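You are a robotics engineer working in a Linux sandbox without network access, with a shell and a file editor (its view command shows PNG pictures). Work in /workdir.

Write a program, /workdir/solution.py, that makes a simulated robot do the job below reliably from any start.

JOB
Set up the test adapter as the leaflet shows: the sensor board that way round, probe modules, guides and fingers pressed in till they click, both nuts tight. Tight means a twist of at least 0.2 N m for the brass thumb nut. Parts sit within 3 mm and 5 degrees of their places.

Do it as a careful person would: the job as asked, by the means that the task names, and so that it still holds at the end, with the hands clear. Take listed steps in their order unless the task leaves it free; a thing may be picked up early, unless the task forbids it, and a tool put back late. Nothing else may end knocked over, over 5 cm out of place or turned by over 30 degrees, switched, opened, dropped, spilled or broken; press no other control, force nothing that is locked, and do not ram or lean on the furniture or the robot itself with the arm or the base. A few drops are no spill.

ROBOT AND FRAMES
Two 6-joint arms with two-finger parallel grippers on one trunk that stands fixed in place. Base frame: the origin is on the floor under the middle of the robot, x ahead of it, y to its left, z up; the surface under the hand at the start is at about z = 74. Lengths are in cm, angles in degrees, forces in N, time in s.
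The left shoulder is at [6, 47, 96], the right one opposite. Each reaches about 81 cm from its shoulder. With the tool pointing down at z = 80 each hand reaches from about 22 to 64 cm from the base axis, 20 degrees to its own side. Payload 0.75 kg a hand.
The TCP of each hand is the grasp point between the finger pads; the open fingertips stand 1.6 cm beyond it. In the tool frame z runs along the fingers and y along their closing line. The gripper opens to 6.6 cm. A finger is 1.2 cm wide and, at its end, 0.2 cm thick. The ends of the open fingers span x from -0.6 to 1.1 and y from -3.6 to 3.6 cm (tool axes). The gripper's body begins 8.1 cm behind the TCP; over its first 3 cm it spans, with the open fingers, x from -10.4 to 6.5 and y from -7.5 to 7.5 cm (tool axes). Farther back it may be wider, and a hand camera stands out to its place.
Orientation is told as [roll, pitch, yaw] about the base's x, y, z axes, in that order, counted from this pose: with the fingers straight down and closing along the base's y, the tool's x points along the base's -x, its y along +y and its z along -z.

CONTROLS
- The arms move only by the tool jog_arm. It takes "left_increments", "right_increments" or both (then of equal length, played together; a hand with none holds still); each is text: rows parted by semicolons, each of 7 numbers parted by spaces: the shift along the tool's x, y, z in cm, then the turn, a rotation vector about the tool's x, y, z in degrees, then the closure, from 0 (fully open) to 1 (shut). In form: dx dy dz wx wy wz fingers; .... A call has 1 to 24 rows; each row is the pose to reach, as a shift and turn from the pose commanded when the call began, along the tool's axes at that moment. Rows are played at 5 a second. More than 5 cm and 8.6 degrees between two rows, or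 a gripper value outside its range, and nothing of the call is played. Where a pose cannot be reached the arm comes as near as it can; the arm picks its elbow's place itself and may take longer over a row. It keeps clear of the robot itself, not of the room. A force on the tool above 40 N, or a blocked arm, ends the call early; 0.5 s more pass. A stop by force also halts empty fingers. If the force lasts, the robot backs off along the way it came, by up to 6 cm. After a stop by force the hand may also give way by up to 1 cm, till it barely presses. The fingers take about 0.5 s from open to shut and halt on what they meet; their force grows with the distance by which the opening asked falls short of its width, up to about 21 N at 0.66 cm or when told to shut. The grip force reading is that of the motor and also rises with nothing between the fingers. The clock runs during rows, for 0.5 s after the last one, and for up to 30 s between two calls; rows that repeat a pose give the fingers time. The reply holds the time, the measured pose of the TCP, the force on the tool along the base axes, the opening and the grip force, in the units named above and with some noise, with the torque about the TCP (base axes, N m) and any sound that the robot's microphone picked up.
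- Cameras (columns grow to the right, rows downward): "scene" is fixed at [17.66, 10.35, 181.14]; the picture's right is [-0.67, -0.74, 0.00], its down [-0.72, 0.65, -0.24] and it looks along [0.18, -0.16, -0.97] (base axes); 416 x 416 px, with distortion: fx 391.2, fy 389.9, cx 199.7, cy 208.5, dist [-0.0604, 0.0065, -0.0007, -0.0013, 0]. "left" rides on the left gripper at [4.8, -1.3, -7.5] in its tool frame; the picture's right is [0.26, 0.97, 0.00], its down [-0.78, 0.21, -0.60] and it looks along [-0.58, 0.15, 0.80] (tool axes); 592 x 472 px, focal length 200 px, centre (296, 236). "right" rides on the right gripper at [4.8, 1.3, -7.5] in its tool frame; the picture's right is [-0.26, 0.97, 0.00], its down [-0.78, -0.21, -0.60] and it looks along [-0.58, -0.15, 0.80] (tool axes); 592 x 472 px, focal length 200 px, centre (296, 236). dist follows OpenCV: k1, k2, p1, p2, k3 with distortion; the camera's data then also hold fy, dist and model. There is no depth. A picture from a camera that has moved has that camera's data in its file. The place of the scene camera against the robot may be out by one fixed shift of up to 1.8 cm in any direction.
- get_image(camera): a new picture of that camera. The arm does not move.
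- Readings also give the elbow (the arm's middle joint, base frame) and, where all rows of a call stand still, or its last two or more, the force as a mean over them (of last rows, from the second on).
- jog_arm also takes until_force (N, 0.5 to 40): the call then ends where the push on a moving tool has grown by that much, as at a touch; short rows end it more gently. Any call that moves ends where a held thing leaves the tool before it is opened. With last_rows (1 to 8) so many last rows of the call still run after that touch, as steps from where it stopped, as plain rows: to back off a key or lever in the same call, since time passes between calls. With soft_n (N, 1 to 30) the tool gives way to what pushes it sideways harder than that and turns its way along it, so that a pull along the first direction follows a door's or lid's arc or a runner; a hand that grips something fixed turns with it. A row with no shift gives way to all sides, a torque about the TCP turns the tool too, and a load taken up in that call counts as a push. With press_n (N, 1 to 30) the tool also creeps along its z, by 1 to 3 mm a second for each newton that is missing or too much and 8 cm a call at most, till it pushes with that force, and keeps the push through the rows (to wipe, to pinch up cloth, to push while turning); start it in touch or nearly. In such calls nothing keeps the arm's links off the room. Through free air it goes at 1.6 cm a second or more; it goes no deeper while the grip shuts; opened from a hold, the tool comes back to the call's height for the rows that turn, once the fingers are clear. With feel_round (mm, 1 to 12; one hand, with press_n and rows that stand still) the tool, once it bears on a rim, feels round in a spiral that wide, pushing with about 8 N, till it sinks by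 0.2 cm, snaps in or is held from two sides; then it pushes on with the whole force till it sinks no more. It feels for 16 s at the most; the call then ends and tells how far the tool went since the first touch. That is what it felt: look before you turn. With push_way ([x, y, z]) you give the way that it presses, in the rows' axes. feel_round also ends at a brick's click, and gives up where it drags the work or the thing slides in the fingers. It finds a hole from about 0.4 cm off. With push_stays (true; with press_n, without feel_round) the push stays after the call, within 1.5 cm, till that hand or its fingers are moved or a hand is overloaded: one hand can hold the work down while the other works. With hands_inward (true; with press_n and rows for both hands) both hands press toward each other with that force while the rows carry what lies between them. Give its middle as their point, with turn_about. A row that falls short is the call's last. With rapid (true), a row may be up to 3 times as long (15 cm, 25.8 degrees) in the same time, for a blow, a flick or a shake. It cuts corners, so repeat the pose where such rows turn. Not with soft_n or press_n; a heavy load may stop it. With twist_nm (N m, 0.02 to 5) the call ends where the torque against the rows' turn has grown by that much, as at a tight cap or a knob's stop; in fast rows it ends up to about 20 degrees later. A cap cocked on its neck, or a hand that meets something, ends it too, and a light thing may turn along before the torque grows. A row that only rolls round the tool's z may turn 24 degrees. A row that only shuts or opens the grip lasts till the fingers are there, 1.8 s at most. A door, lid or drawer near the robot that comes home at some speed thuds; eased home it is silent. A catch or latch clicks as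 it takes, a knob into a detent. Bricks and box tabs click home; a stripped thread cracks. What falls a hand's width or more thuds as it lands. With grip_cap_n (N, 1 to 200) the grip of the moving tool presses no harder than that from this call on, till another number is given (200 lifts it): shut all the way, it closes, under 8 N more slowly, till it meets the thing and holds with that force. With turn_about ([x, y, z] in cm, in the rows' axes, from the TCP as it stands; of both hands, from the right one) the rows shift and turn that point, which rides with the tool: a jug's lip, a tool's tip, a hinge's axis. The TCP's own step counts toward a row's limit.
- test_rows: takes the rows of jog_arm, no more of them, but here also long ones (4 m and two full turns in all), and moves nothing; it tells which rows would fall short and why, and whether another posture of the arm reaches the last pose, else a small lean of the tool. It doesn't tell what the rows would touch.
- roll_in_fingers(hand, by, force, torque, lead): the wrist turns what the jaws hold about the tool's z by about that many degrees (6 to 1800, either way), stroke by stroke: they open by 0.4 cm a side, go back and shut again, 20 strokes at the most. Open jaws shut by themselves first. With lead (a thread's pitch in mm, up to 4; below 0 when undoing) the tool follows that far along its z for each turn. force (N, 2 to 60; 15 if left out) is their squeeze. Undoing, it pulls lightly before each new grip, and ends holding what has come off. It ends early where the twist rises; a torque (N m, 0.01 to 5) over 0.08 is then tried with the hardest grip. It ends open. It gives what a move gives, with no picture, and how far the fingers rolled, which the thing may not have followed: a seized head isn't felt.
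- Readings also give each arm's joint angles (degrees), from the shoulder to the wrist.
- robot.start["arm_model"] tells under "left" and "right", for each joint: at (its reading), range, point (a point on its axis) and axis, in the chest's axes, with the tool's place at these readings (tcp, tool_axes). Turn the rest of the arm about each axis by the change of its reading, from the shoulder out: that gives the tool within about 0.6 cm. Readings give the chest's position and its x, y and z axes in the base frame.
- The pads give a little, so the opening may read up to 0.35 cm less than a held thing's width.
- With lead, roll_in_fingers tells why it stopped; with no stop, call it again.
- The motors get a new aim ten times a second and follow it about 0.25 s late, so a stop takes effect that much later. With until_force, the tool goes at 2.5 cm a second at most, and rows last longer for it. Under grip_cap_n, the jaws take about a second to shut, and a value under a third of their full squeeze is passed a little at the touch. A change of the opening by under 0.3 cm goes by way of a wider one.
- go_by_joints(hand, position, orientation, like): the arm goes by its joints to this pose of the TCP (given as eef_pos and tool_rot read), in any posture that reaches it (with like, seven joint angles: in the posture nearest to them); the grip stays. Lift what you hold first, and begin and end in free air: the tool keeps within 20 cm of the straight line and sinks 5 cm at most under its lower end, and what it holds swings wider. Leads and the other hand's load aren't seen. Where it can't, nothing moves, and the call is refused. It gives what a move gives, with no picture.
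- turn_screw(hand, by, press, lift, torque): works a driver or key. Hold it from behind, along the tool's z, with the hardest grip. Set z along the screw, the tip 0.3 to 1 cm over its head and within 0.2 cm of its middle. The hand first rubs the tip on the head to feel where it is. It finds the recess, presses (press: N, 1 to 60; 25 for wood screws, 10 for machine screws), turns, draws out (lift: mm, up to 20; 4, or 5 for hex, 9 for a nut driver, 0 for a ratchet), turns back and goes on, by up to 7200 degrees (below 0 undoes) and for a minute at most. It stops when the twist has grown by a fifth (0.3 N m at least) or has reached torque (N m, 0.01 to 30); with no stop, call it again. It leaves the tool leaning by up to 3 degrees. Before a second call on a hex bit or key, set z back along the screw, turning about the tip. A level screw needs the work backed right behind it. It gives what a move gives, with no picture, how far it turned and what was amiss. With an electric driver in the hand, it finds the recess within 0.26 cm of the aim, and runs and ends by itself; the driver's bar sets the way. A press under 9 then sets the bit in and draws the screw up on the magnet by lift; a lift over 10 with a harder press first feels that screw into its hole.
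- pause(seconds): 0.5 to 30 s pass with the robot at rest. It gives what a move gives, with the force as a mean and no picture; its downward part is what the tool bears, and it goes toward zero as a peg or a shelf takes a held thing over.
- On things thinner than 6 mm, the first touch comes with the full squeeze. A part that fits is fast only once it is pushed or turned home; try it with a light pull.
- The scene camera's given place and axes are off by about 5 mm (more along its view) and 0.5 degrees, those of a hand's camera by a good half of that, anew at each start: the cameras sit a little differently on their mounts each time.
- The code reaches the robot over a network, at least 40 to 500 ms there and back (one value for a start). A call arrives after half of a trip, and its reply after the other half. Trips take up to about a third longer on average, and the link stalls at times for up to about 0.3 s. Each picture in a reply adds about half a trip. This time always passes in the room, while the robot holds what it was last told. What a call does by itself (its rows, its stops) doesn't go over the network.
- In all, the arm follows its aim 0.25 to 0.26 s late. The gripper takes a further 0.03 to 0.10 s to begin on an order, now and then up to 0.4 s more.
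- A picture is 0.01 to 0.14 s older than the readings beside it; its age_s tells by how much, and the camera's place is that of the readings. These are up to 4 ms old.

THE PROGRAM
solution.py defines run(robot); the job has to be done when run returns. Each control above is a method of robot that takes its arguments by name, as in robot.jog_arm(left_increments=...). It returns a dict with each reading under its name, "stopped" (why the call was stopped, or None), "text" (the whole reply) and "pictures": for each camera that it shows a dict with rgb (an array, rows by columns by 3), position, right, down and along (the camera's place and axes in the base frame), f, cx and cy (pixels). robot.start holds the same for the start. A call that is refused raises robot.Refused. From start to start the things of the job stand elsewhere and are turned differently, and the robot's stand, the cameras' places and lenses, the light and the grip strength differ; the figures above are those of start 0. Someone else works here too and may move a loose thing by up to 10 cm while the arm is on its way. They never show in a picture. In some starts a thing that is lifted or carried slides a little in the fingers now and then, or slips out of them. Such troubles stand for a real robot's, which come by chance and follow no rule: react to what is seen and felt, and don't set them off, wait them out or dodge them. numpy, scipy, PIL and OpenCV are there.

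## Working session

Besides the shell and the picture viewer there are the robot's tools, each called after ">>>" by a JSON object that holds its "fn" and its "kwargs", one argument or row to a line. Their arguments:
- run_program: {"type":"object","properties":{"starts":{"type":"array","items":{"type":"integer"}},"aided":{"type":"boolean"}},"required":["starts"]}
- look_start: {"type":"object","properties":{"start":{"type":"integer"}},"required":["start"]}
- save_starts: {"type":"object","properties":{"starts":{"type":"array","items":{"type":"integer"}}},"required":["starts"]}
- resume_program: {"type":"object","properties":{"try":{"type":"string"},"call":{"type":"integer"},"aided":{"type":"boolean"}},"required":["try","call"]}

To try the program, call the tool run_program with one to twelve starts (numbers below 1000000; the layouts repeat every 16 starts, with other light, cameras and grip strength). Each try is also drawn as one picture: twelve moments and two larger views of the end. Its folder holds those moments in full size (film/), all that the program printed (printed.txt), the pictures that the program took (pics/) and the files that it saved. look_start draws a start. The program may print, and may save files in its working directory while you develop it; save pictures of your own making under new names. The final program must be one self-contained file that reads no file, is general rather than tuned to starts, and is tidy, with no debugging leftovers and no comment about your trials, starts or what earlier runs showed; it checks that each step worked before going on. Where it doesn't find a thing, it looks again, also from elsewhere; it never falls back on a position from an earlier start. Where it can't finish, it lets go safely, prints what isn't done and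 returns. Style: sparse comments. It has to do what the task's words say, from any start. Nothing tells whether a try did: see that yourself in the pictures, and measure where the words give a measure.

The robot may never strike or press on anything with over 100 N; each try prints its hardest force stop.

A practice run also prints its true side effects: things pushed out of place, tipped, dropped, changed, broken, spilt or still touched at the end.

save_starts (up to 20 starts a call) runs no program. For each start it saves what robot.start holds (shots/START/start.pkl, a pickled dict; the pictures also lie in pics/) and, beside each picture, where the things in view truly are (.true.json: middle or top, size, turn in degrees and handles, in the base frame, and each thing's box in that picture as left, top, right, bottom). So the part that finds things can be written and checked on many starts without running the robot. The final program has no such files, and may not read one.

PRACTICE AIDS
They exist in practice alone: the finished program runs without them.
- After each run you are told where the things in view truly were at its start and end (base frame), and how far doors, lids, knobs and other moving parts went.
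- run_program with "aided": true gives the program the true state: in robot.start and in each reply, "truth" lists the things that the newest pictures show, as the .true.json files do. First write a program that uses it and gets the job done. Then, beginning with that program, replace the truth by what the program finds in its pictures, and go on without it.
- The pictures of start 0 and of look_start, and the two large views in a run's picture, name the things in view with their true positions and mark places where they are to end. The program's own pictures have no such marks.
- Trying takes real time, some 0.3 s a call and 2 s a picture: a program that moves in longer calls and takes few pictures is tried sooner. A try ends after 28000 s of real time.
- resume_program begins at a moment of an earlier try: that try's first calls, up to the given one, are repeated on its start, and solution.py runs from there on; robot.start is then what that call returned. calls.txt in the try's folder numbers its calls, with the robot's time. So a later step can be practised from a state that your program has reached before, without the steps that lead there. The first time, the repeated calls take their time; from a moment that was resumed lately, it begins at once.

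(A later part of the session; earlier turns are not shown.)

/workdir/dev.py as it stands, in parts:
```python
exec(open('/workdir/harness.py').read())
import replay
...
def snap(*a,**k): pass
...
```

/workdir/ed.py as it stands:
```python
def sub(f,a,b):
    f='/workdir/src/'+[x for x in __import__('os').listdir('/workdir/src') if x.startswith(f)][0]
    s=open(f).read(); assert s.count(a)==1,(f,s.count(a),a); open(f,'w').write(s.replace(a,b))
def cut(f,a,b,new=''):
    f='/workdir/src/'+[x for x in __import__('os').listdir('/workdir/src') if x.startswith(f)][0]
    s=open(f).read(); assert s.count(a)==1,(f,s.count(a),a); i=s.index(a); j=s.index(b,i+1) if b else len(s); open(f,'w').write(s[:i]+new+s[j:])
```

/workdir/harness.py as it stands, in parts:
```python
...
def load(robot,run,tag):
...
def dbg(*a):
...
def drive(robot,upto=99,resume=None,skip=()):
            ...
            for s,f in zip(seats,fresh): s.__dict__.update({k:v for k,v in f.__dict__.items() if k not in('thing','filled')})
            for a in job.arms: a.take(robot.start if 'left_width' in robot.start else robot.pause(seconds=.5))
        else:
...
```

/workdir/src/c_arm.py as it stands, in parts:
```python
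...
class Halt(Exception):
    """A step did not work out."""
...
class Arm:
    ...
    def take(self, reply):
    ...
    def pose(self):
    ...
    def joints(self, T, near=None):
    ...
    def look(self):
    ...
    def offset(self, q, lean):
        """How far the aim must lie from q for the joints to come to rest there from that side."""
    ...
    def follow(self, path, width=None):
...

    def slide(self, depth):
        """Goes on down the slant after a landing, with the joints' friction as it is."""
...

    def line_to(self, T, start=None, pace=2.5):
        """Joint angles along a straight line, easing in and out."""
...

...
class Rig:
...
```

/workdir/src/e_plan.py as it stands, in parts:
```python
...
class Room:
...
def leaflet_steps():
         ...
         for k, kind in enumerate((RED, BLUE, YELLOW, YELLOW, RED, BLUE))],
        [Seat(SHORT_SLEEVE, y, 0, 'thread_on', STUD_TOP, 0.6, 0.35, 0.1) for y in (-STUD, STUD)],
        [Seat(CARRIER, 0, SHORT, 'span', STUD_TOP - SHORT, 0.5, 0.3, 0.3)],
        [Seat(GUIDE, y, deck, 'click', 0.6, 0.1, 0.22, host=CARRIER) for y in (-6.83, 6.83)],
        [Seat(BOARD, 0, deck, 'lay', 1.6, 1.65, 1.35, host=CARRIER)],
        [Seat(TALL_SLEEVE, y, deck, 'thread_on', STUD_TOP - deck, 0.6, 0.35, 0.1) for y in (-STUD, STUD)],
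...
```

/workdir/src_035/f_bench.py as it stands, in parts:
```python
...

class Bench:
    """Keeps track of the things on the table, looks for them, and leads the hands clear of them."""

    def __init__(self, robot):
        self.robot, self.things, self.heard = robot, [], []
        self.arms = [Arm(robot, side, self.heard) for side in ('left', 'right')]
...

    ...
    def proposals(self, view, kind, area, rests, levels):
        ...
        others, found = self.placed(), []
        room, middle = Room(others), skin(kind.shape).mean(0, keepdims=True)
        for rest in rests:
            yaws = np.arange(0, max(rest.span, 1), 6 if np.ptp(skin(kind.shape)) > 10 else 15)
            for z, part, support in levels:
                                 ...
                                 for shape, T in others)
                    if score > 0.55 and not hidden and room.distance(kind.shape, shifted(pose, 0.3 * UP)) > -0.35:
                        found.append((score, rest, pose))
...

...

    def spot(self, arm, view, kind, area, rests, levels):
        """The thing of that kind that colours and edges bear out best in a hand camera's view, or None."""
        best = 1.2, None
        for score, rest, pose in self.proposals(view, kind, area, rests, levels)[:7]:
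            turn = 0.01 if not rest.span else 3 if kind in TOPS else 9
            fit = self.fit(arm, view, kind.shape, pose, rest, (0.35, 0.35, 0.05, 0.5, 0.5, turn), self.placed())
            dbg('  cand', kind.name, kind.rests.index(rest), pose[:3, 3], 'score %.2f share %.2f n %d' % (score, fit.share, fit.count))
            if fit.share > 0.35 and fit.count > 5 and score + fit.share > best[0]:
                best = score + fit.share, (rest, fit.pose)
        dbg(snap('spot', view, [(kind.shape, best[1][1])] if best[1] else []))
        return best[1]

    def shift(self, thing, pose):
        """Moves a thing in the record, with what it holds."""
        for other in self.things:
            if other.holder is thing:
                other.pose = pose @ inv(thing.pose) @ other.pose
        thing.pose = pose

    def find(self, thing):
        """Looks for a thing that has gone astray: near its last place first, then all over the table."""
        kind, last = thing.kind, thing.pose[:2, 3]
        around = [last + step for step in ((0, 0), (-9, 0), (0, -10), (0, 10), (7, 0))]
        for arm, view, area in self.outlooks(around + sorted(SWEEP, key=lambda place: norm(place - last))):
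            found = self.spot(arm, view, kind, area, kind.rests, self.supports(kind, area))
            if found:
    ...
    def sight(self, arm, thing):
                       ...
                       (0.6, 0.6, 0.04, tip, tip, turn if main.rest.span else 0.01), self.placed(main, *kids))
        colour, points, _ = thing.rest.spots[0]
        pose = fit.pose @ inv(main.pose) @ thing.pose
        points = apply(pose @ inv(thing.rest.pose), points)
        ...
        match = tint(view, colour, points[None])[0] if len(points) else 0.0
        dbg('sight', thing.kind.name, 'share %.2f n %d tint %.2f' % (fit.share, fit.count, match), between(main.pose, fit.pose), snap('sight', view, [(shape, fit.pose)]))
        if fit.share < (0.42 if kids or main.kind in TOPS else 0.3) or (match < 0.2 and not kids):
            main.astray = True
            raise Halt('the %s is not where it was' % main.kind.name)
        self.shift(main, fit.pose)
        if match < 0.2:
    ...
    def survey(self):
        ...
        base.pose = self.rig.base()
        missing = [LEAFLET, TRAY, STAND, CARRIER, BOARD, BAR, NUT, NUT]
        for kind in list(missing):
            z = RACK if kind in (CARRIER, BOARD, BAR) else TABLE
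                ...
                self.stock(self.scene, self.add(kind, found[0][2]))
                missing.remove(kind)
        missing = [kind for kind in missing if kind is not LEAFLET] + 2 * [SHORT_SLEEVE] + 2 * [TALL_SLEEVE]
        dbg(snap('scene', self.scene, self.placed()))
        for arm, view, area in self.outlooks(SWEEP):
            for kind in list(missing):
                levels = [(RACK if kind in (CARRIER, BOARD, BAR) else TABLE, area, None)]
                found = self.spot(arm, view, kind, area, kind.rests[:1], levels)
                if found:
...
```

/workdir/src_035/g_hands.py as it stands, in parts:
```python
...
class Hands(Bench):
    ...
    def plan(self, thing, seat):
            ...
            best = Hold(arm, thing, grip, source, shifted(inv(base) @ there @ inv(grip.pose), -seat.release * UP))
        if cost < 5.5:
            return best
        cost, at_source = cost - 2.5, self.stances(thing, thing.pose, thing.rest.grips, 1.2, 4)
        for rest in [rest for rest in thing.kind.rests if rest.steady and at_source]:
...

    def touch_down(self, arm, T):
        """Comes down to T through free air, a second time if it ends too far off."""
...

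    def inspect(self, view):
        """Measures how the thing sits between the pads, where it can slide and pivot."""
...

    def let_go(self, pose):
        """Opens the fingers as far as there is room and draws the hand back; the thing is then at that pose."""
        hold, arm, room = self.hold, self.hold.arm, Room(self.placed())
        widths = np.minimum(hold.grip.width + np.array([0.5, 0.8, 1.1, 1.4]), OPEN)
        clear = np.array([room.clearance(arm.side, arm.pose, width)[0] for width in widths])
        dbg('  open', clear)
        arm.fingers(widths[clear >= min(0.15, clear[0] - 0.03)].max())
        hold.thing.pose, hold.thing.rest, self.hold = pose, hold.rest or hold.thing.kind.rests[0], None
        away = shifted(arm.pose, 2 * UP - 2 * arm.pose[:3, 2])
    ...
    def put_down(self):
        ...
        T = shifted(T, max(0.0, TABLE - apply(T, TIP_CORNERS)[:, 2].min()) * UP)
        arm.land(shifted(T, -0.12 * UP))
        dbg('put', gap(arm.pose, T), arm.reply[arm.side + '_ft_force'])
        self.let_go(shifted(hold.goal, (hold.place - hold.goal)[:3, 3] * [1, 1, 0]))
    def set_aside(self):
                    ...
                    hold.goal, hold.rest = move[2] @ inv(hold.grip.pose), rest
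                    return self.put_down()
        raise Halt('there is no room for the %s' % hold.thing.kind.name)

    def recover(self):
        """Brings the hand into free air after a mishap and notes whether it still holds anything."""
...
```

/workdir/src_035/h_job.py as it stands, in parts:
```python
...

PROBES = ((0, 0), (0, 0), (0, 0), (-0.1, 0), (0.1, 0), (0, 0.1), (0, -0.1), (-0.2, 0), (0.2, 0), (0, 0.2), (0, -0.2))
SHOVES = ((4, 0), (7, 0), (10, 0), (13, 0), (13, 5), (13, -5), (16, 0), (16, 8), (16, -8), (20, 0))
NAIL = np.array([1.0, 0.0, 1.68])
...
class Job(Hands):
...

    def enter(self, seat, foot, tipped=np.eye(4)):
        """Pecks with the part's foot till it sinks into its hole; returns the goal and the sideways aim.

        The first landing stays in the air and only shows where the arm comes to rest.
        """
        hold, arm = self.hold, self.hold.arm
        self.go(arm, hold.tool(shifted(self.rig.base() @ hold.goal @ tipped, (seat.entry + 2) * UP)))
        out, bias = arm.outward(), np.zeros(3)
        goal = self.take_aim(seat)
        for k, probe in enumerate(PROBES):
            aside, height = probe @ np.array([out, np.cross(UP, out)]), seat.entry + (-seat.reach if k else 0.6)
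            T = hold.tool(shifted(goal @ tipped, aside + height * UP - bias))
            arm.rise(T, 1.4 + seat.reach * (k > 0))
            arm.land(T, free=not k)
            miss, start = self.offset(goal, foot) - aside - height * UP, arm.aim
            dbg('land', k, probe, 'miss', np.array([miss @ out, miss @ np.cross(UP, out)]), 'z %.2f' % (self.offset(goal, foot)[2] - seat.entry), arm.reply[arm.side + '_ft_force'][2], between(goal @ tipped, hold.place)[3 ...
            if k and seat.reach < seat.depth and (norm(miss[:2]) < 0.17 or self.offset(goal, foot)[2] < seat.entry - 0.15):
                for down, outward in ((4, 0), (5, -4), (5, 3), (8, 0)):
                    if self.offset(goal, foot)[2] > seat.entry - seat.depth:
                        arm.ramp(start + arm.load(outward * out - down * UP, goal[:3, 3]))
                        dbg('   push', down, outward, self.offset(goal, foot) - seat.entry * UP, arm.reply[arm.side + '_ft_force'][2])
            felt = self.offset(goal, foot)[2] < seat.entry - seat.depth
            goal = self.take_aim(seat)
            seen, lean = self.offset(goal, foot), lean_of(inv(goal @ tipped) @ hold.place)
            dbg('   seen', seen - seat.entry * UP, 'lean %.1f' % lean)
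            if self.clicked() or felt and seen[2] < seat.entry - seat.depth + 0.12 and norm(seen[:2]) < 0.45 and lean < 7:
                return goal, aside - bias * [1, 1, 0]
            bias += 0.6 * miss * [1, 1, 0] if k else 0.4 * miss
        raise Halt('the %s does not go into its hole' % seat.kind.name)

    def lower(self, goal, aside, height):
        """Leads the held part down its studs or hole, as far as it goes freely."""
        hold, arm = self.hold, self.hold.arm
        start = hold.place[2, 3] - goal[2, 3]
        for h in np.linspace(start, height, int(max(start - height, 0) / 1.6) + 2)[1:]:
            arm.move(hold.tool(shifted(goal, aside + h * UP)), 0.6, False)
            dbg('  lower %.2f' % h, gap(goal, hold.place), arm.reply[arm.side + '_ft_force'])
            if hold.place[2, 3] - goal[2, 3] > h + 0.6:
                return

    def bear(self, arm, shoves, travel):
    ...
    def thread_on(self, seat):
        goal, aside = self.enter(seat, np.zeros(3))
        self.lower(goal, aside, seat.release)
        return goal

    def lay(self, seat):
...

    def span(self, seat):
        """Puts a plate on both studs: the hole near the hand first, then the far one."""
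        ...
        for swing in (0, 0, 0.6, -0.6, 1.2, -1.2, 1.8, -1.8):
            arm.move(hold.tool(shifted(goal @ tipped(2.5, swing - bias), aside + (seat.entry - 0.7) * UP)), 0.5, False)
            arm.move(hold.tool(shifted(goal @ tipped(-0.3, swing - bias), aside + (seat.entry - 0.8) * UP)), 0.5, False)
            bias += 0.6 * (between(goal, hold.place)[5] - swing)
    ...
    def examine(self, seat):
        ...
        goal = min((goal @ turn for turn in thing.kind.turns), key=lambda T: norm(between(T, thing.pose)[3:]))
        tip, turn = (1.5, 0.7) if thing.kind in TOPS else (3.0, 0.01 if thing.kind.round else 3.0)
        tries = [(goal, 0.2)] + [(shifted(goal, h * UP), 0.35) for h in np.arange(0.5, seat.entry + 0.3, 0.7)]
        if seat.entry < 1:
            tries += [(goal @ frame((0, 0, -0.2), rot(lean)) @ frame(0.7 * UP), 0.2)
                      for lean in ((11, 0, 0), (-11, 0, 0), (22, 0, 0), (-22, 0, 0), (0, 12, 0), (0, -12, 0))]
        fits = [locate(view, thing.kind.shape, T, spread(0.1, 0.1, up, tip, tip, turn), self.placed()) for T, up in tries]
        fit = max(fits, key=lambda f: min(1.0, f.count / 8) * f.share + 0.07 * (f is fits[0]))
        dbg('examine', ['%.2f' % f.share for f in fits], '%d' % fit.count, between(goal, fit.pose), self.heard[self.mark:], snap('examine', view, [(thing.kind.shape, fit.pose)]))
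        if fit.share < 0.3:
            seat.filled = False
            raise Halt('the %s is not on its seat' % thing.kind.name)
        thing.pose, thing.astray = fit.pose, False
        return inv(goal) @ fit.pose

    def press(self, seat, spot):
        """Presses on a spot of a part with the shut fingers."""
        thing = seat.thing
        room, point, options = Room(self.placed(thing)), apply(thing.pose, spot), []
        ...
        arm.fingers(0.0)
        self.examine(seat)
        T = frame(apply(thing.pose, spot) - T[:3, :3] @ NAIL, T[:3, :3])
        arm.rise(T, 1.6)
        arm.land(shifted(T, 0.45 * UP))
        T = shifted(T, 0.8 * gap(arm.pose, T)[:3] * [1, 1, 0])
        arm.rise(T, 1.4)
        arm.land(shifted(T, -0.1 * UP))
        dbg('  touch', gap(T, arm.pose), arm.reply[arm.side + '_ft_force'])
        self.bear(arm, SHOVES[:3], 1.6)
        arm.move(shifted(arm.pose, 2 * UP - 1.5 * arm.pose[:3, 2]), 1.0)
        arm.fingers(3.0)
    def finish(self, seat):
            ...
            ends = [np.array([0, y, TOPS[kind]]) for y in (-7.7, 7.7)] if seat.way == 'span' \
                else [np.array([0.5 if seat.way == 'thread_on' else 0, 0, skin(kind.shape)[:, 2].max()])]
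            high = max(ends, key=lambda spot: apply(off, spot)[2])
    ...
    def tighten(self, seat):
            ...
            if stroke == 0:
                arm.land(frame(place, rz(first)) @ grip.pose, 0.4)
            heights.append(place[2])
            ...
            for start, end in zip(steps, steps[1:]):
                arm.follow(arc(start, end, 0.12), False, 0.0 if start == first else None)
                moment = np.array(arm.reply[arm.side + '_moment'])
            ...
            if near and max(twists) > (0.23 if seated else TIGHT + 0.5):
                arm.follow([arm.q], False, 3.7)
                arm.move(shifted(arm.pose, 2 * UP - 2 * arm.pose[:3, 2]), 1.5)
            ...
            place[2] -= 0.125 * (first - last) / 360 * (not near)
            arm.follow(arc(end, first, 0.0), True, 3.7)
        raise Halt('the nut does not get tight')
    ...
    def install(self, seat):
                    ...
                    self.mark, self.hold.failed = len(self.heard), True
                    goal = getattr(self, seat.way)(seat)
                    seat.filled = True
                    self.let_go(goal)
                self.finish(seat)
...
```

```bash
cd /workdir && python3 - <<'E'
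import json,glob
for s in range(16):
    seen={}
    for f in sorted(glob.glob('shots/%d/pics/*.true.json'%s)+glob.glob('shots/%d/*.true.json'%s)):
        d=json.load(open(f))
        d=d if isinstance(d,list) else d.get('things',d)
        for t in d:
            seen[t['name']]=t
    if s==0: print(list(seen.values())[0]); print(list(seen))
    out=[]
    for n,t in seen.items():
        if any(k in n for k in ('sleeve','nut','carrier','board','bar','bridge','tray','stand')):
            p=t.get('middle') or t.get('top'); out.append('%s(%.0f,%.0f)'%(n[:9].replace(' ','_'),p[0],p[1]))
    print(s,' '.join(out))
E
```

```text
{'name': 'white board carrier', 'centre': [38.7, 26.1, 75.8], 'size': [21.6, 5.6, 1.3], 'yaw': -106.0, 'tilt': 0, 'foot_top_z': [75.2, 76.4], 'box': [66, 267, 149, 314]}
['white board carrier', 'green sensor board', 'brown bridge bar', 'short black sleeve', 'tall silver sleeve', 'red probe module', 'blue probe module', 'yellow probe module', 'black board guide', 'brass thumb nut']Traceback (most recent call last):
  File "<stdin>", line 13, in <module>
TypeError: 'NoneType' object is not subscriptable
```

```bash
cd /workdir && python3 - <<'E'
import json,glob
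for s in range(16):
    seen=set()
    for f in sorted(glob.glob('shots/%d/pics/*scene.true.json'%s)+glob.glob('shots/%d/*scene.true.json'%s)):
        d=json.load(open(f))
        d=d if isinstance(d,list) else d.get('things',d)
        for t in d:
            n=t['name']
            if any(k in n for k in ('sleeve','nut','carrier','sensor','bar','red')):
                p=t['centre']; seen.add('%s(%.0f,%.0f)'%({'white':'car','green':'brd','brown':'bar','short':'S','tall':'T','red':'red','brass':'nut'}[n.split()[0]],p[0],p[1]))
    print(s,' '.join(sorted(seen)))
E
```

```text
0 S(44,-12) S(50,2) T(40,-8) T(44,-0) bar(55,22) brd(47,24) car(39,26) nut(63,-40) red(45,-23) red(46,-19)
1 S(43,-0) S(50,-2) T(44,-13) T(44,4) bar(58,32) brd(51,29) car(42,26) nut(64,-37) red(46,-30) red(48,-26)
2 S(46,6) S(50,-12) T(40,-3) T(57,-21) bar(54,32) brd(47,28) car(40,23) nut(56,-32) red(38,-26) red(40,-22)
3 S(43,-10) S(44,-4) T(39,-6) T(51,-0) bar(64,28) brd(56,30) car(48,32) nut(71,-36) red(45,-32) red(46,-27)
4 S(46,4) S(50,-9) T(44,-14) T(58,12) bar(67,24) brd(59,25) car(50,26) nut(58,-29) red(40,-24) red(42,-20)
5 S(45,-0) S(50,1) T(47,-13) T(52,9) bar(60,22) brd(52,23) car(43,24) nut(68,-37) red(42,-26) red(44,-22)
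6 S(43,2) S(50,-2) T(40,-5) T(48,7) bar(71,29) brd(63,29) car(54,29) nut(73,-34) red(44,-22) red(45,-27)
7 S(49,-12) S(49,6) T(42,-9) T(48,-18) bar(73,34) brd(67,29) car(59,24) nut(59,-27) red(44,-27) red(47,-24)
8 S(45,-13) S(52,-18) T(42,-3) T(47,-19) bar(60,22) brd(53,27) car(46,32) nut(70,-42) red(41,-30) red(43,-25)
9 S(46,-11) S(46,3) T(51,3) T(57,-21) bar(65,23) brd(58,21) car(49,18) nut(57,-31) red(40,-24) red(43,-20)
10 S(54,-19) S(54,11) T(47,8) T(51,-2) bar(56,27) brd(49,26) car(40,25) nut(75,-31) red(37,-28) red(40,-32)
11 S(47,-0) S(48,-12) T(42,-14) T(50,7) bar(52,24) brd(45,26) car(36,29) nut(70,-38) red(44,-28) red(45,-33)
12 S(50,-7) S(50,0) T(39,-2) T(42,6) bar(54,30) brd(46,27) car(38,23) nut(76,-38) red(36,-25) red(38,-29)
13 S(46,1) S(48,-4) T(46,8) T(50,-12) bar(64,30) brd(56,30) car(47,31) nut(64,-38) red(34,-28) red(37,-32)
14 S(44,-1) S(49,-13) T(43,-5) T(47,-18) bar(58,26) brd(51,22) car(43,19) nut(63,-38) red(36,-29) red(38,-33)
15 S(43,-2) S(47,-6) T(42,4) T(51,-3) bar(54,20) brd(48,25) car(41,30) nut(67,-41) red(45,-23) red(47,-19)
```

```bash
cd /workdir && cat > e2.py <<'E'
from ed import *
cut('c_', "    def slide(self, depth):", "    def line_to(", '''    def hover(self, T, point, height, tolerance):
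        """Lands over T, anew till that point of the tool lies on the slant; returns how high it then is."""
        slant = self.slant(T)
        for k in range(4):
            self.rise(shifted(T, height * slant), 1.6)
            self.land(shifted(T, height * slant), learn=0.45)
            off = apply(self.pose, point) - apply(T, point)
            dbg('   hover', off - off[2] * slant * [1, 1, 0], 'slant %.2f' % (slant @ self.outward(T)), self.reply[self.side + '_ft_force'][2])
            if norm(off - off[2] * slant) < tolerance + 0.02 * k:
                break
        return off[2]

    def slide(self, depth):
        """Goes on down the slant after a landing, with the joints' friction as it is."""
        step = self.joints(shifted(self.pose, -depth * self.slant(self.pose)), self.q) - self.q
        self.ramp(self.aim + step, int(abs(depth) / 0.25) + 1)

''')
cut('g_', "    def touch_down(", "    def inspect(", '''    def opening(self, arm, T, widths, margin):
        """The widest of these openings at which the fingers have room."""
        room, widths = Room(self.placed()), np.minimum(widths, OPEN)
        clear = np.array([room.clearance(arm.side, T, width)[0] for width in widths])
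        return widths[clear >= min(margin, clear[0] - 0.03)].max()

    def pick(self, hold, lift):
        arm, thing, grip = hold.arm, hold.thing, hold.grip
        own, T = inv(thing.pose) @ hold.source, hold.source
        width = self.opening(arm, T, grip.width + np.array([1.2, 1.7, 2.2]), 0.4)
        arm.fingers(width, 1)
        for _ in range(2):
            self.go(arm, shifted(T, 4 * UP))
            self.sight(arm, thing)
            T, before = thing.pose @ own, T
            if norm(gap(before, T)[:2]) < 0.9:
                break
        if strain(arm, T) == np.inf or min(Room(self.placed()).clearance(arm.side, T, width - 0.2)) < -0.25:
            raise Halt('the %s needs another grip' % thing.kind.name)
        arm.slide(arm.hover(T, PAD, 1.8, 0.16))
        miss = gap(T, arm.pose)
        arm.fingers(0, 4)
        dbg('grip', '%.2f of %.2f' % (arm.width, grip.width), miss[:3], gap(T, arm.pose))
        if not -0.5 < arm.width - grip.width < 0.25:
            thing.astray = arm.width < 0.5 or thing.holder is None
            arm.fingers(width)
            raise Halt('the grip on the %s went wrong' % thing.kind.name)
        hold.pose = shifted(inv(grip.pose), (apply(inv(arm.pose) @ T, PAD) - PAD) * [1, 0, 1])
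        self.hold, thing.holder = hold, None
        arm.move(shifted(arm.pose, lift * UP), 1.5)
        self.inspect(arm.look())

''')
cut('g_', "    def let_go(", "        hold.thing.pose, hold.thing.rest, self.hold", '''    def let_go(self, pose):
        """Opens the fingers as far as there is room and draws the hand back; the thing is then at that pose."""
        hold, arm = self.hold, self.hold.arm
        arm.fingers(self.opening(arm, arm.pose, hold.grip.width + np.array([0.5, 0.8, 1.1, 1.4]), 0.15))
''')
sub('g_', '''        arm.land(shifted(T, -0.12 * UP))
''', '''        arm.slide(arm.hover(T, PAD, 0.8, 0.4) + 0.12)
''')
sub('g_', '''                    return self.put_down()
''', '''                    self.put_down()
                    hold.thing.astray = True
                    return
''')
cut('h_', "PROBES = ", "SHOVES = ", '''PROBES = ((0, 0), (0, 0), (-0.12, 0), (0.12, 0), (0, 0.12), (0, -0.12), (-0.24, 0), (0.24, 0), (0, 0.24), (0, -0.24))
NUDGES = ((4, 0), (5, -3), (5, 3), (7, 0))
''')
cut('h_', "    def enter(", "    def span(", '''    def enter(self, seat, foot, tipped=np.eye(4)):
        """Pecks with the part's foot till it sinks into its hole; returns the goal and the sideways aim."""
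        hold, arm = self.hold, self.hold.arm
        self.go(arm, hold.tool(shifted(self.rig.base() @ hold.goal @ tipped, (seat.entry + 2) * UP)))
        goal, out = self.take_aim(seat), arm.outward(arm.pose)
        for probe in PROBES:
            aside = probe @ np.array([out, np.cross(UP, out)])
            T = hold.tool(shifted(goal @ tipped, aside + seat.entry * UP))
            arm.slide(arm.hover(T, apply(hold.pose, foot), 0.6, 0.06) + seat.reach)
            dbg('land', probe, self.offset(goal, foot) - seat.entry * UP, arm.reply[arm.side + '_ft_force'][2], between(goal @ tipped, hold.place)[3:])
            q = arm.q
            for down, outward in NUDGES:
                if self.offset(goal, foot)[2] > seat.entry - seat.depth:
                    arm.push(q, outward * out - down * UP, apply(hold.place, foot))
                    dbg('   push', down, outward, self.offset(goal, foot) - seat.entry * UP, arm.reply[arm.side + '_ft_force'][2])
            felt = self.offset(goal, foot)[2] < seat.entry - seat.depth
            goal = self.take_aim(seat)
            seen, lean = self.offset(goal, foot), lean_of(inv(goal @ tipped) @ hold.place)
            dbg('   seen', seen - seat.entry * UP, 'lean %.1f' % lean)
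            if self.clicked() or felt and seen[2] < seat.entry - seat.depth + 0.12 and norm(seen[:2]) < 0.45 and lean < 7:
                return goal, seen * [1, 1, 0] / 2
        raise Halt('the %s does not go into its hole' % seat.kind.name)

    def lower(self, seat, goal, aside, height):
        """Leads the held part down its studs or hole, as far as it goes freely."""
        hold, arm = self.hold, self.hold.arm
        start = hold.place[2, 3] - goal[2, 3]
        for h in np.linspace(start, height, int(max(start - height, 0) / 1.6) + 2)[1:]:
            arm.move(hold.tool(shifted(goal, aside + h * UP)), 0.6)
            dbg('  lower %.2f' % h, gap(goal, hold.place), arm.reply[arm.side + '_ft_force'])
            if hold.place[2, 3] - goal[2, 3] > h + 0.6:
                break
        if hold.place[2, 3] - goal[2, 3] > max(seat.entry - 0.6, height + 0.7):
            raise Halt('the %s jams' % seat.kind.name)

    def bear(self, arm, shoves, travel):
        """Pushes down, and to and fro, ever harder till it clicks or the hand has sunk that far; then eases off."""
        q, floor = arm.q, arm.pose[2, 3] - travel
        point, ahead = apply(arm.pose, PAD), unit(np.cross(arm.pose[:3, 1], UP))
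        for down, forth in shoves:
            if self.clicked() or arm.pose[2, 3] < floor:
                break
            arm.push(q, forth * ahead - down * UP, point)
            dbg('   bear', down, forth, '%.2f' % (arm.pose[2, 3] - floor - travel), arm.reply[arm.side + '_ft_force'])
        arm.push(arm.q, -0.7 * UP, point)

    def click(self, seat):
        hold = self.hold
        goal, aside = self.enter(seat, -seat.kind.foot * UP)
        if seat.entry > 1.5:
            self.lower(seat, goal, aside, 0.3)
        self.bear(hold.arm, SHOVES, hold.place[2, 3] - goal[2, 3] + 0.6)
        if not self.clicked():
            raise Halt('the %s does not click' % seat.kind.name)

    def slip_on(self, seat):
        self.lower(seat, *self.enter(seat, np.zeros(3)), seat.release)

''')
sub('h_', '''aside + (seat.entry - 0.7) * UP)), 0.5, False)''', '''aside + (seat.entry - 0.7) * UP)), 0.5)''')
sub('h_', '''aside + (seat.entry - 0.8) * UP)), 0.5, False)''', '''aside + (seat.entry - 0.8) * UP)), 0.5)''')
sub('h_', '''                self.lower(goal, aside, seat.release)
                return goal
''', '''                return self.lower(seat, goal, aside, seat.release)
''')
cut('h_', "        tip, turn = (1.5, 0.7) if thing.kind in TOPS", "    def press(", '''        tip, turn = (1.5, 0.7) if thing.kind in TOPS else (3.0, 0.01 if thing.kind.round else 3.0)
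        top = min(seat.entry + 0.3, gap(goal, thing.pose)[2] + (2.5 if thing.kind in TOPS else 0.9))
        tries = [(goal, 0.2)] + [(shifted(goal, h * UP), 0.35) for h in np.arange(0.5, top, 0.7)]
        if seat.entry < 1:
            tries += [(goal @ frame((0, 0, -0.2), rot(lean)) @ frame(0.7 * UP), 0.2)
                      for lean in ((11, 0, 0), (-11, 0, 0), (22, 0, 0), (-22, 0, 0), (0, 12, 0), (0, -12, 0))]
        fits = [locate(view, thing.kind.shape, T, spread(0.1, 0.1, up, tip, tip, turn), self.placed()) for T, up in tries]
        fit = max(fits, key=lambda f: min(1.0, f.count / 8) * f.share + 0.07 * (f is fits[0])
                  + 0.2 * colour_match(view, thing, f.pose))
        dbg('examine', ['%.2f' % f.share for f in fits], '%d' % fit.count, 'tint %.2f' % colour_match(view, thing, fit.pose), between(goal, fit.pose), self.heard[self.mark:], snap('examine', view, [(thing.kind.shape, fit.pose)]))
        if fit.share + 0.4 * min(colour_match(view, thing, fit.pose), 0.5) < 0.52:
            seat.filled = False
            raise Halt('the %s is not on its seat' % thing.kind.name)
        thing.pose, thing.astray = fit.pose, False
        return inv(goal) @ fit.pose

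''')
cut('h_', "        self.examine(seat)\n        T = frame(apply(thing.pose, spot)", "        arm.move(shifted(arm.pose, 2 * UP - 1.5", '''        self.examine(seat)
        T = shifted(T, apply(thing.pose, spot) - point)
        if norm(apply(thing.pose, spot) - point) < 0.6:
            arm.slide(arm.hover(T, NAIL, 0.7, 0.12) + 0.1)
            dbg('  touch', gap(T, arm.pose), arm.reply[arm.side + '_ft_force'])
            self.bear(arm, SHOVES[:3], 1.6)
''')
sub('h_', "[np.array([0.5 if seat.way == 'thread_on' else 0, 0, skin(kind.shape)[:, 2].max()])]", "[np.array([0.65 * kind.round, 0, skin(kind.shape)[:, 2].max()])]")
sub('h_', "arm.follow(arc(start, end, 0.12), False, 0.0 if start == first else None)", "arm.follow(arc(start, end, 0.12), 0.0 if start == first else None)")
sub('h_', "arm.follow([arm.q], False, 3.7)", "arm.follow([arm.q], 3.7)")
sub('h_', "arm.follow(arc(end, first, 0.0), True, 3.7)", "arm.follow(arc(end, first, 0.0), 3.7)")
sub('h_', "                arm.land(frame(place, rz(first)) @ grip.pose, 0.4)", "                arm.slide(arm.hover(frame(place, rz(first)) @ grip.pose, PAD, 1.5, 0.15))")
sub('h_', '''                    goal = getattr(self, seat.way)(seat)
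                    seat.filled = True
                    self.let_go(goal)''', '''                    getattr(self, seat.way)(seat)
                    seat.filled = True
                    self.let_go(self.hold.place)''')
s=open('src/e_plan.py').read().replace("'thread_on'","'slip_on'").replace("Seat(BOARD, 0, deck, 'lay', 1.6, 1.65, 1.35, host=CARRIER)","Seat(BOARD, 0, deck, 'slip_on', 1.15, 0.6, 0.35, host=CARRIER)")
open('src/e_plan.py','w').write(s)
sub('f_', '''class Bench:
''', '''def colour_match(view, thing, pose):
    """How well the picture shows a thing's own colour at that pose."""
    colour, points, _ = thing.rest.spots[0]
    points = apply(pose @ inv(thing.rest.pose), points)
    points = points[view.sees(view.project(points))]
    return tint(view, colour, points[None])[0] if len(points) else 0.0


class Bench:
''')
cut('f_', "        colour, points, _ = thing.rest.spots[0]\n        pose = fit.pose", "        dbg('sight'", '''        match = colour_match(view, thing, fit.pose @ inv(main.pose) @ thing.pose)
''')
E
python3 e2.py; python3 -c "exec(open('dev.py').read())"; cat replay.py
```

```text
import pickle,os,sys
def readlog(run):
    f=open('/workdir/runs/%s/log.pkl'%run,'rb'); L=[]
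    while True:
        try: L.append(pickle.load(f))
        except (EOFError,pickle.UnpicklingError): return L
class Done(BaseException): pass
class Fake:
    class Refused(Exception): pass
    def __init__(s,run): s.L=readlog(run); s.start=s.L[0][2]; s.k=0
    def __getattr__(s,name):
        def call(**kw):
            s.k+=1
            if s.k>=len(s.L): raise Done()
            n,k,r=s.L[s.k]; assert n==name,(s.k,n,name)
            if 'refused' in r: raise s.Refused(r['refused'])
            return r
        return call
```

```bash
cd /workdir && grep -h "^plan\|^  staged" runs/035_start*/out.txt runs/034_start*/out.txt | grep -v module | sort | uniq -c | sort -k3,4 -k1,1nr | cut -c1-110 | head -70
```

```text
      1   staged 3.31 right 0 15 [46.6 -5.  74.6] 30
      1   staged 4.01 left 180 -15 [45.82  9.55 74.82] 108
      1   staged 4.29 right 0 -36 [46.6 -5.  74.6] 30
      1 plan carrier direct 1.99 ('left', 0, 39)
      1 plan carrier direct 2.14 ('right', 0, 31)
      1 plan carrier direct 2.50 ('left', 0, 39)
      1 plan carrier direct 2.83 ('left', 0, 43)
      7 plan guide direct 1.41 ('right', 69.6, 23)
      4 plan guide direct 4.78 ('right', 69.6, 51)
      3 plan guide direct 1.37 ('right', 69.6, 23)
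      1 plan guide direct 1.77 ('left', -69.6, 35)
      1 plan guide direct 1.95 ('left', -69.6, 35)
      1 plan guide direct 2.14 ('right', 90, 31)
      1 plan guide direct 2.19 ('right', 69.6, 23)
      1 plan guide direct 2.33 ('right', 69.6, 23)
      1 plan guide direct 2.62 ('left', -69.6, 35)
      1 plan guide direct 4.79 ('right', 69.6, 51)
      1 plan guide direct 4.85 ('right', 69.6, 47)
      1 plan guide direct 5.07 ('right', 69.6, 51)
      1 plan guide direct 5.09 ('right', 69.6, 51)
      1 plan guide direct 6.60 ('right', 69.6, 51)
      1 plan guide direct inf
      1 plan sensor board direct 4.01 ('left', -38.6, 47)
      1 plan sensor board direct 4.55 ('left', -38.6, 47)
      3 plan short sleeve direct 0.60 ('right', 0, 15)
      3 plan short sleeve direct 0.77 ('left', 0, 27)
      2 plan short sleeve direct 2.09 ('right', 270, -22)
      1 plan short sleeve direct 0.62 ('right', 0, 19)
      1 plan short sleeve direct 0.63 ('right', 0, 19)
      1 plan short sleeve direct 0.74 ('left', 0, 27)
      1 plan short sleeve direct 0.81 ('left', 0, 27)
      1 plan short sleeve direct 0.82 ('left', 0, 27)
      1 plan short sleeve direct 2.16 ('right', 270, -22)
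      1 plan short sleeve direct 2.41 ('left', 270, -22)
      1 plan short sleeve direct 2.85 ('right', 270, -22)
      1 plan short sleeve direct 3.14 ('right', 270, -22)
      1 plan short sleeve direct 3.31 ('right', 270, -22)
      1 plan short sleeve direct 3.54 ('right', 270, -22)
      1 plan short sleeve direct inf
      9 plan tall sleeve direct 0.63 ('right', 0, 15)
      9 plan tall sleeve direct 0.81 ('left', 0, 31)
      1 plan tall sleeve direct 0.65 ('right', 0, 19)
```

```bash
cd /workdir && cat > e3.py <<'E'
from ed import *
sub('g_', '''        if cost < 5.5:
            return best
        cost, at_source = cost - 2.5, self''', '''        if cost < 4.3:
            return best
        cost, at_source = max(cost - 2.5, 4.3), self''')
sub('f_', '''        room, middle = Room(others), skin(kind.shape).mean(0, keepdims=True)
''', '''        room, middle = Room(others), skin(kind.shape).mean(0, keepdims=True)
        taken = np.array([np.zeros(3)] + [apply(T, skin(shape).mean(0)) for shape, T in others])
''')
sub('f_', '''                    if score > 0.55 and not hidden and room''', '''                    alone = np.linalg.norm(taken - apply(pose, middle), axis=1).min() > 1.25
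                    if score > 0.55 and alone and not hidden and room''')
cut('f_', "    def spot(self", "    def shift(", '''    def spot(self, arm, view, kind, area, rests, levels):
        """The thing of that kind that colours and edges bear out best in a hand camera's view: merit, rest and pose."""
        best = 0.0, None, None
        for score, rest, pose in self.proposals(view, kind, area, rests, levels)[:7]:
            turn = 0.01 if not rest.span else 3 if kind in TOPS else 9
            fit = self.fit(arm, view, kind.shape, pose, rest, (0.35, 0.35, 0.05, 0.5, 0.5, turn), self.placed())
            merit = score + fit.share - 0.15 * sum(r is rest and norm(gap(T, pose)[:2]) < 1.2 for r, T in self.misses)
            dbg('  cand', kind.name, kind.rests.index(rest), pose[:3, 3], 'score %.2f share %.2f n %d' % (score, fit.share, fit.count))
            if fit.share > 0.35 and fit.count > 5 and merit > best[0]:
                best = merit, rest, fit.pose
        dbg(snap('spot', view, [(kind.shape, best[2])] if best[1] else []))
        return best

    def seek(self, arm, view, kind, area, rests, levels):
        """The rest and pose of a thing in that view, or None; a doubtful find gets a closer look."""
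        merit, rest, pose = self.spot(arm, view, kind, area, rests, levels)
        if 1.15 < merit < 1.52:
            arm = self.vantage(pose[:2, 3], 24.0 if kind in TOPS else 17.0)
            if arm:
                area = pose[:2, 3], (2.5, 2.5)
                merit, rest, pose = self.spot(arm, arm.look(), kind, area, rests, [(z, area, on) for z, _, on in levels])
        return (rest, pose) if merit > 1.35 else None

''')
sub('f_', "found = self.spot(arm, view, kind, area, kind.rests, self.supports(kind, area))", "found = self.seek(arm, view, kind, area, kind.rests, self.supports(kind, area))")
sub('f_', "found = self.spot(arm, view, kind, area, kind.rests[:1], levels)", "found = self.seek(arm, view, kind, area, kind.rests[:1], levels)")
sub('f_', "self.robot, self.things, self.heard = robot, [], []", "self.robot, self.things, self.heard, self.misses = robot, [], [], []")
sub('f_', '''            main.astray = True
''', '''            main.astray = True
            self.misses.append((main.rest, main.pose))
''')
sub('g_', '''            thing.astray = arm.width < 0.5 or thing.holder is None
''', '''            thing.astray = arm.width < 0.5 or thing.holder is None
            self.misses.append((thing.rest, thing.pose))
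''')
sub('f_', '''        missing = [LEAFLET, TRAY, STAND, CARRIER, BOARD, BAR, NUT, NUT]
''', '''        missing, hints = [LEAFLET, TRAY, STAND, CARRIER, BOARD, BAR, NUT, NUT], []
''')
sub('f_', '''                missing.remove(kind)
        missing = [kind for kind in missing if kind is not LEAFLET] + 2 * [SHORT_SLEEVE] + 2 * [TALL_SLEEVE]
''', '''                missing.remove(kind)
            elif found and kind is not LEAFLET:
                hints.append(found[0][2][:2, 3])
        missing = [kind for kind in missing if kind is not LEAFLET] + 2 * [TALL_SLEEVE] + 2 * [SHORT_SLEEVE]
''')
sub('f_', "self.outlooks(SWEEP):", "self.outlooks(hints + list(SWEEP)):")
E
python3 e3.py; python3 - <<'E'
s=open('/workdir/harness.py').read()
s=s.replace("            for a in job.arms: a.take(","            job.__dict__.setdefault('misses',[])\n            for a in job.arms: a.take(")
open('/workdir/harness.py','w').write(s)
E
python3 -c "exec(open('dev.py').read())"
cat > build.py <<'E'
"""python3 build.py [out]: concatenates src/*.py without dbg lines"""
import glob,sys,re
text=''.join(open(f).read() for f in sorted(glob.glob('/workdir/src/*.py')))
text=''.join(l for l in text.splitlines(True) if not l.lstrip().startswith('dbg('))
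assert not re.search(r'\b(dbg|snap|say)\(',text)
compile(text,'solution.py','exec')
open(sys.argv[1] if len(sys.argv)>1 else '/workdir/solution.py','w').write(text)
print(len(text.splitlines()),'lines')
E
cp solution.py solution_dev.py; cat solution_dev.py; python3 build.py /tmp/sol.py; ls runs | tail -12; ls runs/035_start3 | head -40; grep CHECK runs/035_start3/out.txt
```

```text
for _n in ('harness','exp'): exec(compile(open('/workdir/%s.py'%_n).read(),'/workdir/%s.py'%_n,'exec'))
1948 lines
027_start0
028_start0
029_start0
030_start0
031_start0
032_start0
033_start0
034_start0
035_start0
035_start1
035_start2
035_start3
aims.pkl
calls.txt
ck_s0.pkl
ck_s1.pkl
ck_s10.pkl
ck_s11.pkl
ck_s2.pkl
ck_s3.pkl
ck_s4.pkl
ck_s5.pkl
ck_s6.pkl
ck_s7.pkl
ck_s8.pkl
ck_s9.pkl
ck_survey.pkl
film
film.png
log.pkl
obs.pkl
out.txt
pics
printed.txt
s
solution.py
CHECKPOINT survey call 29 t 70.2
CHECKPOINT s0 call 58 t 125.5
CHECKPOINT s1 call 86 t 168.6
CHECKPOINT s2 call 114 t 211.0
CHECKPOINT s3 call 159 t 277.3
CHECKPOINT s4 call 285 t 463.0
CHECKPOINT s5 call 326 t 526.0
CHECKPOINT s6 call 415 t 669.4
CHECKPOINT s7 call 454 t 737.8
CHECKPOINT s8 call 481 t 785.1
CHECKPOINT s9 call 506 t 832.7
CHECKPOINT s10 call 595 t 986.9
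CHECKPOINT s11 call 618 t 1029.1
```

>>> {"fn": "run_program", "kwargs": {
  "starts": [1,3,4,5]
}}

```text
start 1: the program ran to its end; ended at 195 s after 89 calls; force stops 0; side effects: none; picture: runs/036_start1/film.png
truly, at the start (base frame, cm): white board carrier middle [42.4, 26.4, 75.8], turned -72.0 degrees; green sensor board middle [50.8, 29.2, 76.0], turned -72.0 degrees; brown bridge bar middle [58.3, 31.7, 75.7], turned -72.0 degrees; short black sleeve middle [43.1, -0.3, 74.9], turned -94.0 degrees; tall silver sleeve middle [44.1, 4.3, 75.5], turned -103.0 degrees; short black sleeve middle [49.7, -2.2, 74.9], turned -84.0 degrees; tall silver sleeve middle [43.5, -12.8, 75.5], turned -51.0 degrees; red probe module middle [48.3, -26.5, 76.1], turned -124.0 degrees; blue probe module middle [42.9, -34.4, 76.1], turned -124.0 degrees; yellow probe module middle [53.1, -29.7, 76.1], turned -124.0 degrees; yellow probe module middle [50.4, -33.7, 76.1], turned -124.0 degrees; red probe module middle [45.6, -30.4, 76.1], turned -124.0 degrees; blue probe module middle [40.2, -38.4, 76.1], turned -124.0 degrees; black board guide middle [47.7, -37.7, 75.7], turned -124.0 degrees; brass thumb nut middle [64.0, -37.1, 74.7], turned -87.0 degrees; black board guide middle [44.9, -41.6, 75.7], turned -124.0 degrees
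truly, at the end (base frame, cm): white board carrier middle [42.4, 26.4, 75.8], turned -72.0 degrees; green sensor board middle [50.8, 29.2, 76.0], turned -72.0 degrees; brown bridge bar middle [58.3, 31.7, 75.7], turned -72.0 degrees; short black sleeve middle [43.1, -0.3, 74.9], turned -94.0 degrees; tall silver sleeve middle [44.1, 4.3, 75.5], turned -103.0 degrees; short black sleeve middle [49.7, -2.2, 74.9], turned -84.0 degrees; tall silver sleeve middle [43.5, -12.8, 75.5], turned -51.0 degrees; red probe module middle [55.2, -26.4, 74.7], turned 71.0 degrees; blue probe module middle [42.8, -34.8, 76.1], turned -122.0 degrees; yellow probe module middle [52.9, -29.8, 76.1], turned -122.0 degrees; yellow probe module middle [50.3, -33.9, 76.1], turned -124.0 degrees; red probe module middle [45.5, -30.7, 76.1], turned -123.0 degrees; blue probe module middle [40.2, -38.8, 76.1], turned -123.0 degrees; black board guide middle [47.7, -37.9, 75.7], turned -122.0 degrees; brass thumb nut middle [64.0, -37.1, 74.7], turned -87.0 degrees; black board guide middle [45.1, -41.9, 75.7], turned -123.0 degrees
red probe module: the right arm was stopped on its way
red probe module: the grip on the red probe module went wrong
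red probe module: no grip leads the red probe module to its seat
red probe module: no grip leads the red probe module to its seat
red probe module: no grip leads the red probe module to its seat
red probe module: no grip leads the red probe module to its seat
red probe module: no grip leads the red probe module to its seat
red probe module: no grip leads the red probe module to its seat
red probe module: no grip leads the red probe module to its seat
STOPPED the red probe module could not be fitted

start 3: the program ran to its end; ended at 962 s after 554 calls; force stops 0; side effects: none; picture: runs/036_start3/film.png
truly, at the start (base frame, cm): white board carrier middle [47.9, 32.5, 75.8], turned -107.0 degrees; green sensor board middle [56.3, 29.9, 76.0], turned -107.0 degrees; brown bridge bar middle [63.9, 27.6, 75.7], turned -107.0 degrees; short black sleeve middle [42.8, -10.3, 74.9], turned -90.0 degrees; tall silver sleeve middle [50.6, -0.1, 75.5], turned -89.0 degrees; short black sleeve middle [44.1, -3.5, 74.9], turned -127.0 degrees; tall silver sleeve middle [39.4, -6.0, 75.5], turned -61.0 degrees; red probe module middle [45.5, -27.3, 76.1], turned -94.0 degrees; blue probe module middle [44.8, -36.9, 76.1], turned -94.0 degrees; yellow probe module middle [51.2, -27.7, 76.1], turned -94.0 degrees; yellow probe module middle [50.9, -32.5, 76.1], turned -94.0 degrees; red probe module middle [45.1, -32.1, 76.1], turned -94.0 degrees; blue probe module middle [44.4, -41.6, 76.1], turned -94.0 degrees; black board guide middle [50.6, -37.3, 75.7], turned -94.0 degrees; brass thumb nut middle [70.6, -35.9, 74.7], turned -65.0 degrees; black board guide middle [50.2, -42.0, 75.7], turned -94.0 degrees
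truly, at the end (base frame, cm): white board carrier middle [58.5, -4.2, 78.6], turned -90.0 degrees; green sensor board middle [58.5, -4.1, 79.6], turned -90.0 degrees; brown bridge bar middle [63.9, 27.6, 75.7], turned -107.0 degrees; tall silver sleeve middle [58.6, 5.3, 80.3], turned -88.0 degrees; short black sleeve middle [58.5, 5.3, 77.1], turned -115.0 degrees; tall silver sleeve middle [58.5, -13.7, 80.3], turned -88.0 degrees; black board guide middle [58.5, 2.7, 79.3], turned -90.0 degrees; brass thumb nut middle [70.6, -35.9, 74.7], turned -65.0 degrees; black board guide middle [58.5, -11.0, 79.3], turned -90.0 degrees; brass thumb nut middle [59.9, -43.0, 74.7], turned -65.0 degrees; white pressure finger middle [64.7, -21.7, 77.1], turned -79.0 degrees; white pressure finger middle [65.5, -26.1, 77.1], turned -79.0 degrees; orange pressure finger middle [66.3, -30.5, 77.8], turned -79.0 degrees; deep black tote middle [21.0, -86.9, 95.9], turned -90.0 degrees; parts holder middle [47.9, -34.5, 74.6], turned -92.0 degrees
short sleeve: the short sleeve is not where it was
guide: the guide does not sit right
bar: no grip leads the bar to its seat
bar: no grip leads the bar to its seat
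bar: no grip leads the bar to its seat
bar: no grip leads the bar to its seat
bar: no grip leads the bar to its seat
bar: no grip leads the bar to its seat
bar: no grip leads the bar to its seat
bar: no grip leads the bar to its seat
bar: no grip leads the bar to its seat
STOPPED the bar could not be fitted

start 4: the program ran to its end; ended at 154 s after 72 calls; force stops 0; side effects: none; picture: runs/036_start4/film.png
truly, at the start (base frame, cm): white board carrier middle [50.4, 26.3, 75.8], turned -98.0 degrees; green sensor board middle [59.1, 25.2, 76.0], turned -98.0 degrees; brown bridge bar middle [66.9, 24.1, 75.7], turned -98.0 degrees; short black sleeve middle [46.4, 4.3, 74.9], turned -74.0 degrees; tall silver sleeve middle [57.6, 12.0, 75.5], turned -126.0 degrees; short black sleeve middle [50.5, -8.8, 74.9], turned -120.0 degrees; tall silver sleeve middle [43.8, -13.9, 75.5], turned -85.0 degrees; red probe module middle [41.9, -20.2, 76.1], turned -118.0 degrees; blue probe module middle [37.3, -28.7, 76.1], turned -118.0 degrees; yellow probe module middle [47.0, -23.0, 76.1], turned -118.0 degrees; yellow probe module middle [44.7, -27.2, 76.1], turned -118.0 degrees; red probe module middle [39.6, -24.4, 76.1], turned -118.0 degrees; blue probe module middle [35.1, -32.9, 76.1], turned -118.0 degrees; black board guide middle [42.4, -31.4, 75.7], turned -118.0 degrees; brass thumb nut middle [58.3, -29.0, 74.7], turned -77.0 degrees; black board guide middle [40.2, -35.6, 75.7], turned -118.0 degrees
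truly, at the end (base frame, cm): white board carrier middle [50.4, 26.3, 75.8], turned -98.0 degrees; green sensor board middle [59.1, 25.2, 76.0], turned -98.0 degrees; brown bridge bar middle [66.9, 24.1, 75.7], turned -98.0 degrees; short black sleeve middle [46.4, 4.3, 74.9], turned -74.0 degrees; tall silver sleeve middle [57.6, 12.0, 75.5], turned -126.0 degrees; short black sleeve middle [50.5, -8.8, 74.9], turned -120.0 degrees; tall silver sleeve middle [43.8, -13.9, 75.5], turned -85.0 degrees; red probe module middle [41.9, -20.2, 76.1], turned -118.0 degrees; blue probe module middle [37.3, -28.7, 76.1], turned -118.0 degrees; yellow probe module middle [47.0, -23.0, 76.1], turned -118.0 degrees; yellow probe module middle [44.7, -27.2, 76.1], turned -118.0 degrees; red probe module middle [39.6, -24.4, 76.1], turned -118.0 degrees; blue probe module middle [35.1, -32.9, 76.1], turned -118.0 degrees; black board guide middle [42.4, -31.4, 75.7], turned -118.0 degrees; brass thumb nut middle [58.3, -29.0, 74.7], turned -77.0 degrees; black board guide middle [40.2, -35.6, 75.7], turned -118.0 degrees
STOPPED not found: short sleeve

start 5: the program ran to its end; ended at 178 s after 84 calls; force stops 0; side effects: none; picture: runs/036_start5/film.png
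truly, at the start (base frame, cm): white board carrier middle [42.9, 24.2, 75.8], turned -97.0 degrees; green sensor board middle [51.7, 23.2, 76.0], turned -97.0 degrees; brown bridge bar middle [59.5, 22.2, 75.7], turned -97.0 degrees; short black sleeve middle [49.5, 0.9, 74.9], turned -66.0 degrees; tall silver sleeve middle [51.5, 9.3, 75.5], turned -123.0 degrees; short black sleeve middle [45.2, -0.1, 74.9], turned -88.0 degrees; tall silver sleeve middle [46.7, -13.0, 75.5], turned -58.0 degrees; red probe module middle [43.8, -21.7, 76.1], turned -119.0 degrees; blue probe module middle [39.1, -30.1, 76.1], turned -119.0 degrees; yellow probe module middle [48.9, -24.5, 76.1], turned -119.0 degrees; yellow probe module middle [46.5, -28.7, 76.1], turned -119.0 degrees; red probe module middle [41.5, -25.9, 76.1], turned -119.0 degrees; blue probe module middle [36.8, -34.3, 76.1], turned -119.0 degrees; black board guide middle [44.2, -32.9, 75.7], turned -119.0 degrees; brass thumb nut middle [67.5, -37.2, 74.7], turned -120.0 degrees; black board guide middle [41.8, -37.1, 75.7], turned -119.0 degrees
truly, at the end (base frame, cm): white board carrier middle [42.9, 24.2, 75.8], turned -97.0 degrees; green sensor board middle [51.7, 23.2, 76.0], turned -97.0 degrees; brown bridge bar middle [59.5, 22.2, 75.7], turned -97.0 degrees; short black sleeve middle [49.5, 0.9, 74.9], turned -66.0 degrees; tall silver sleeve middle [51.5, 9.3, 75.5], turned -123.0 degrees; short black sleeve middle [45.2, -0.1, 74.9], turned -88.0 degrees; tall silver sleeve middle [46.7, -13.0, 75.5], turned -58.0 degrees; red probe module middle [47.9, -16.3, 74.7], turned 143.0 degrees; blue probe module middle [39.2, -30.2, 76.1], turned -120.0 degrees; yellow probe module middle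 [49.1, -24.8, 76.1], turned -120.0 degrees; yellow probe module middle [46.6, -29.0, 76.1], turned -120.0 degrees; red probe module middle [41.6, -26.1, 76.1], turned -120.0 degrees; blue probe module middle [36.8, -34.4, 76.1], turned -120.0 degrees; black board guide middle [44.2, -33.1, 75.7], turned -120.0 degrees; brass thumb nut middle [67.5, -37.2, 74.7], turned -120.0 degrees; black board guide middle [41.9, -37.3, 75.7], turned -120.0 degrees
red probe module: the right arm was stopped on its way
red probe module: no grip leads the red probe module to its seat
red probe module: no grip leads the red probe module to its seat
red probe module: no grip leads the red probe module to its seat
red probe module: no grip leads the red probe module to its seat
red probe module: no grip leads the red probe module to its seat
red probe module: no grip leads the red probe module to its seat
red probe module: no grip leads the red probe module to its seat
red probe module: no grip leads the red probe module to its seat
STOPPED the red probe module could not be fitted
```

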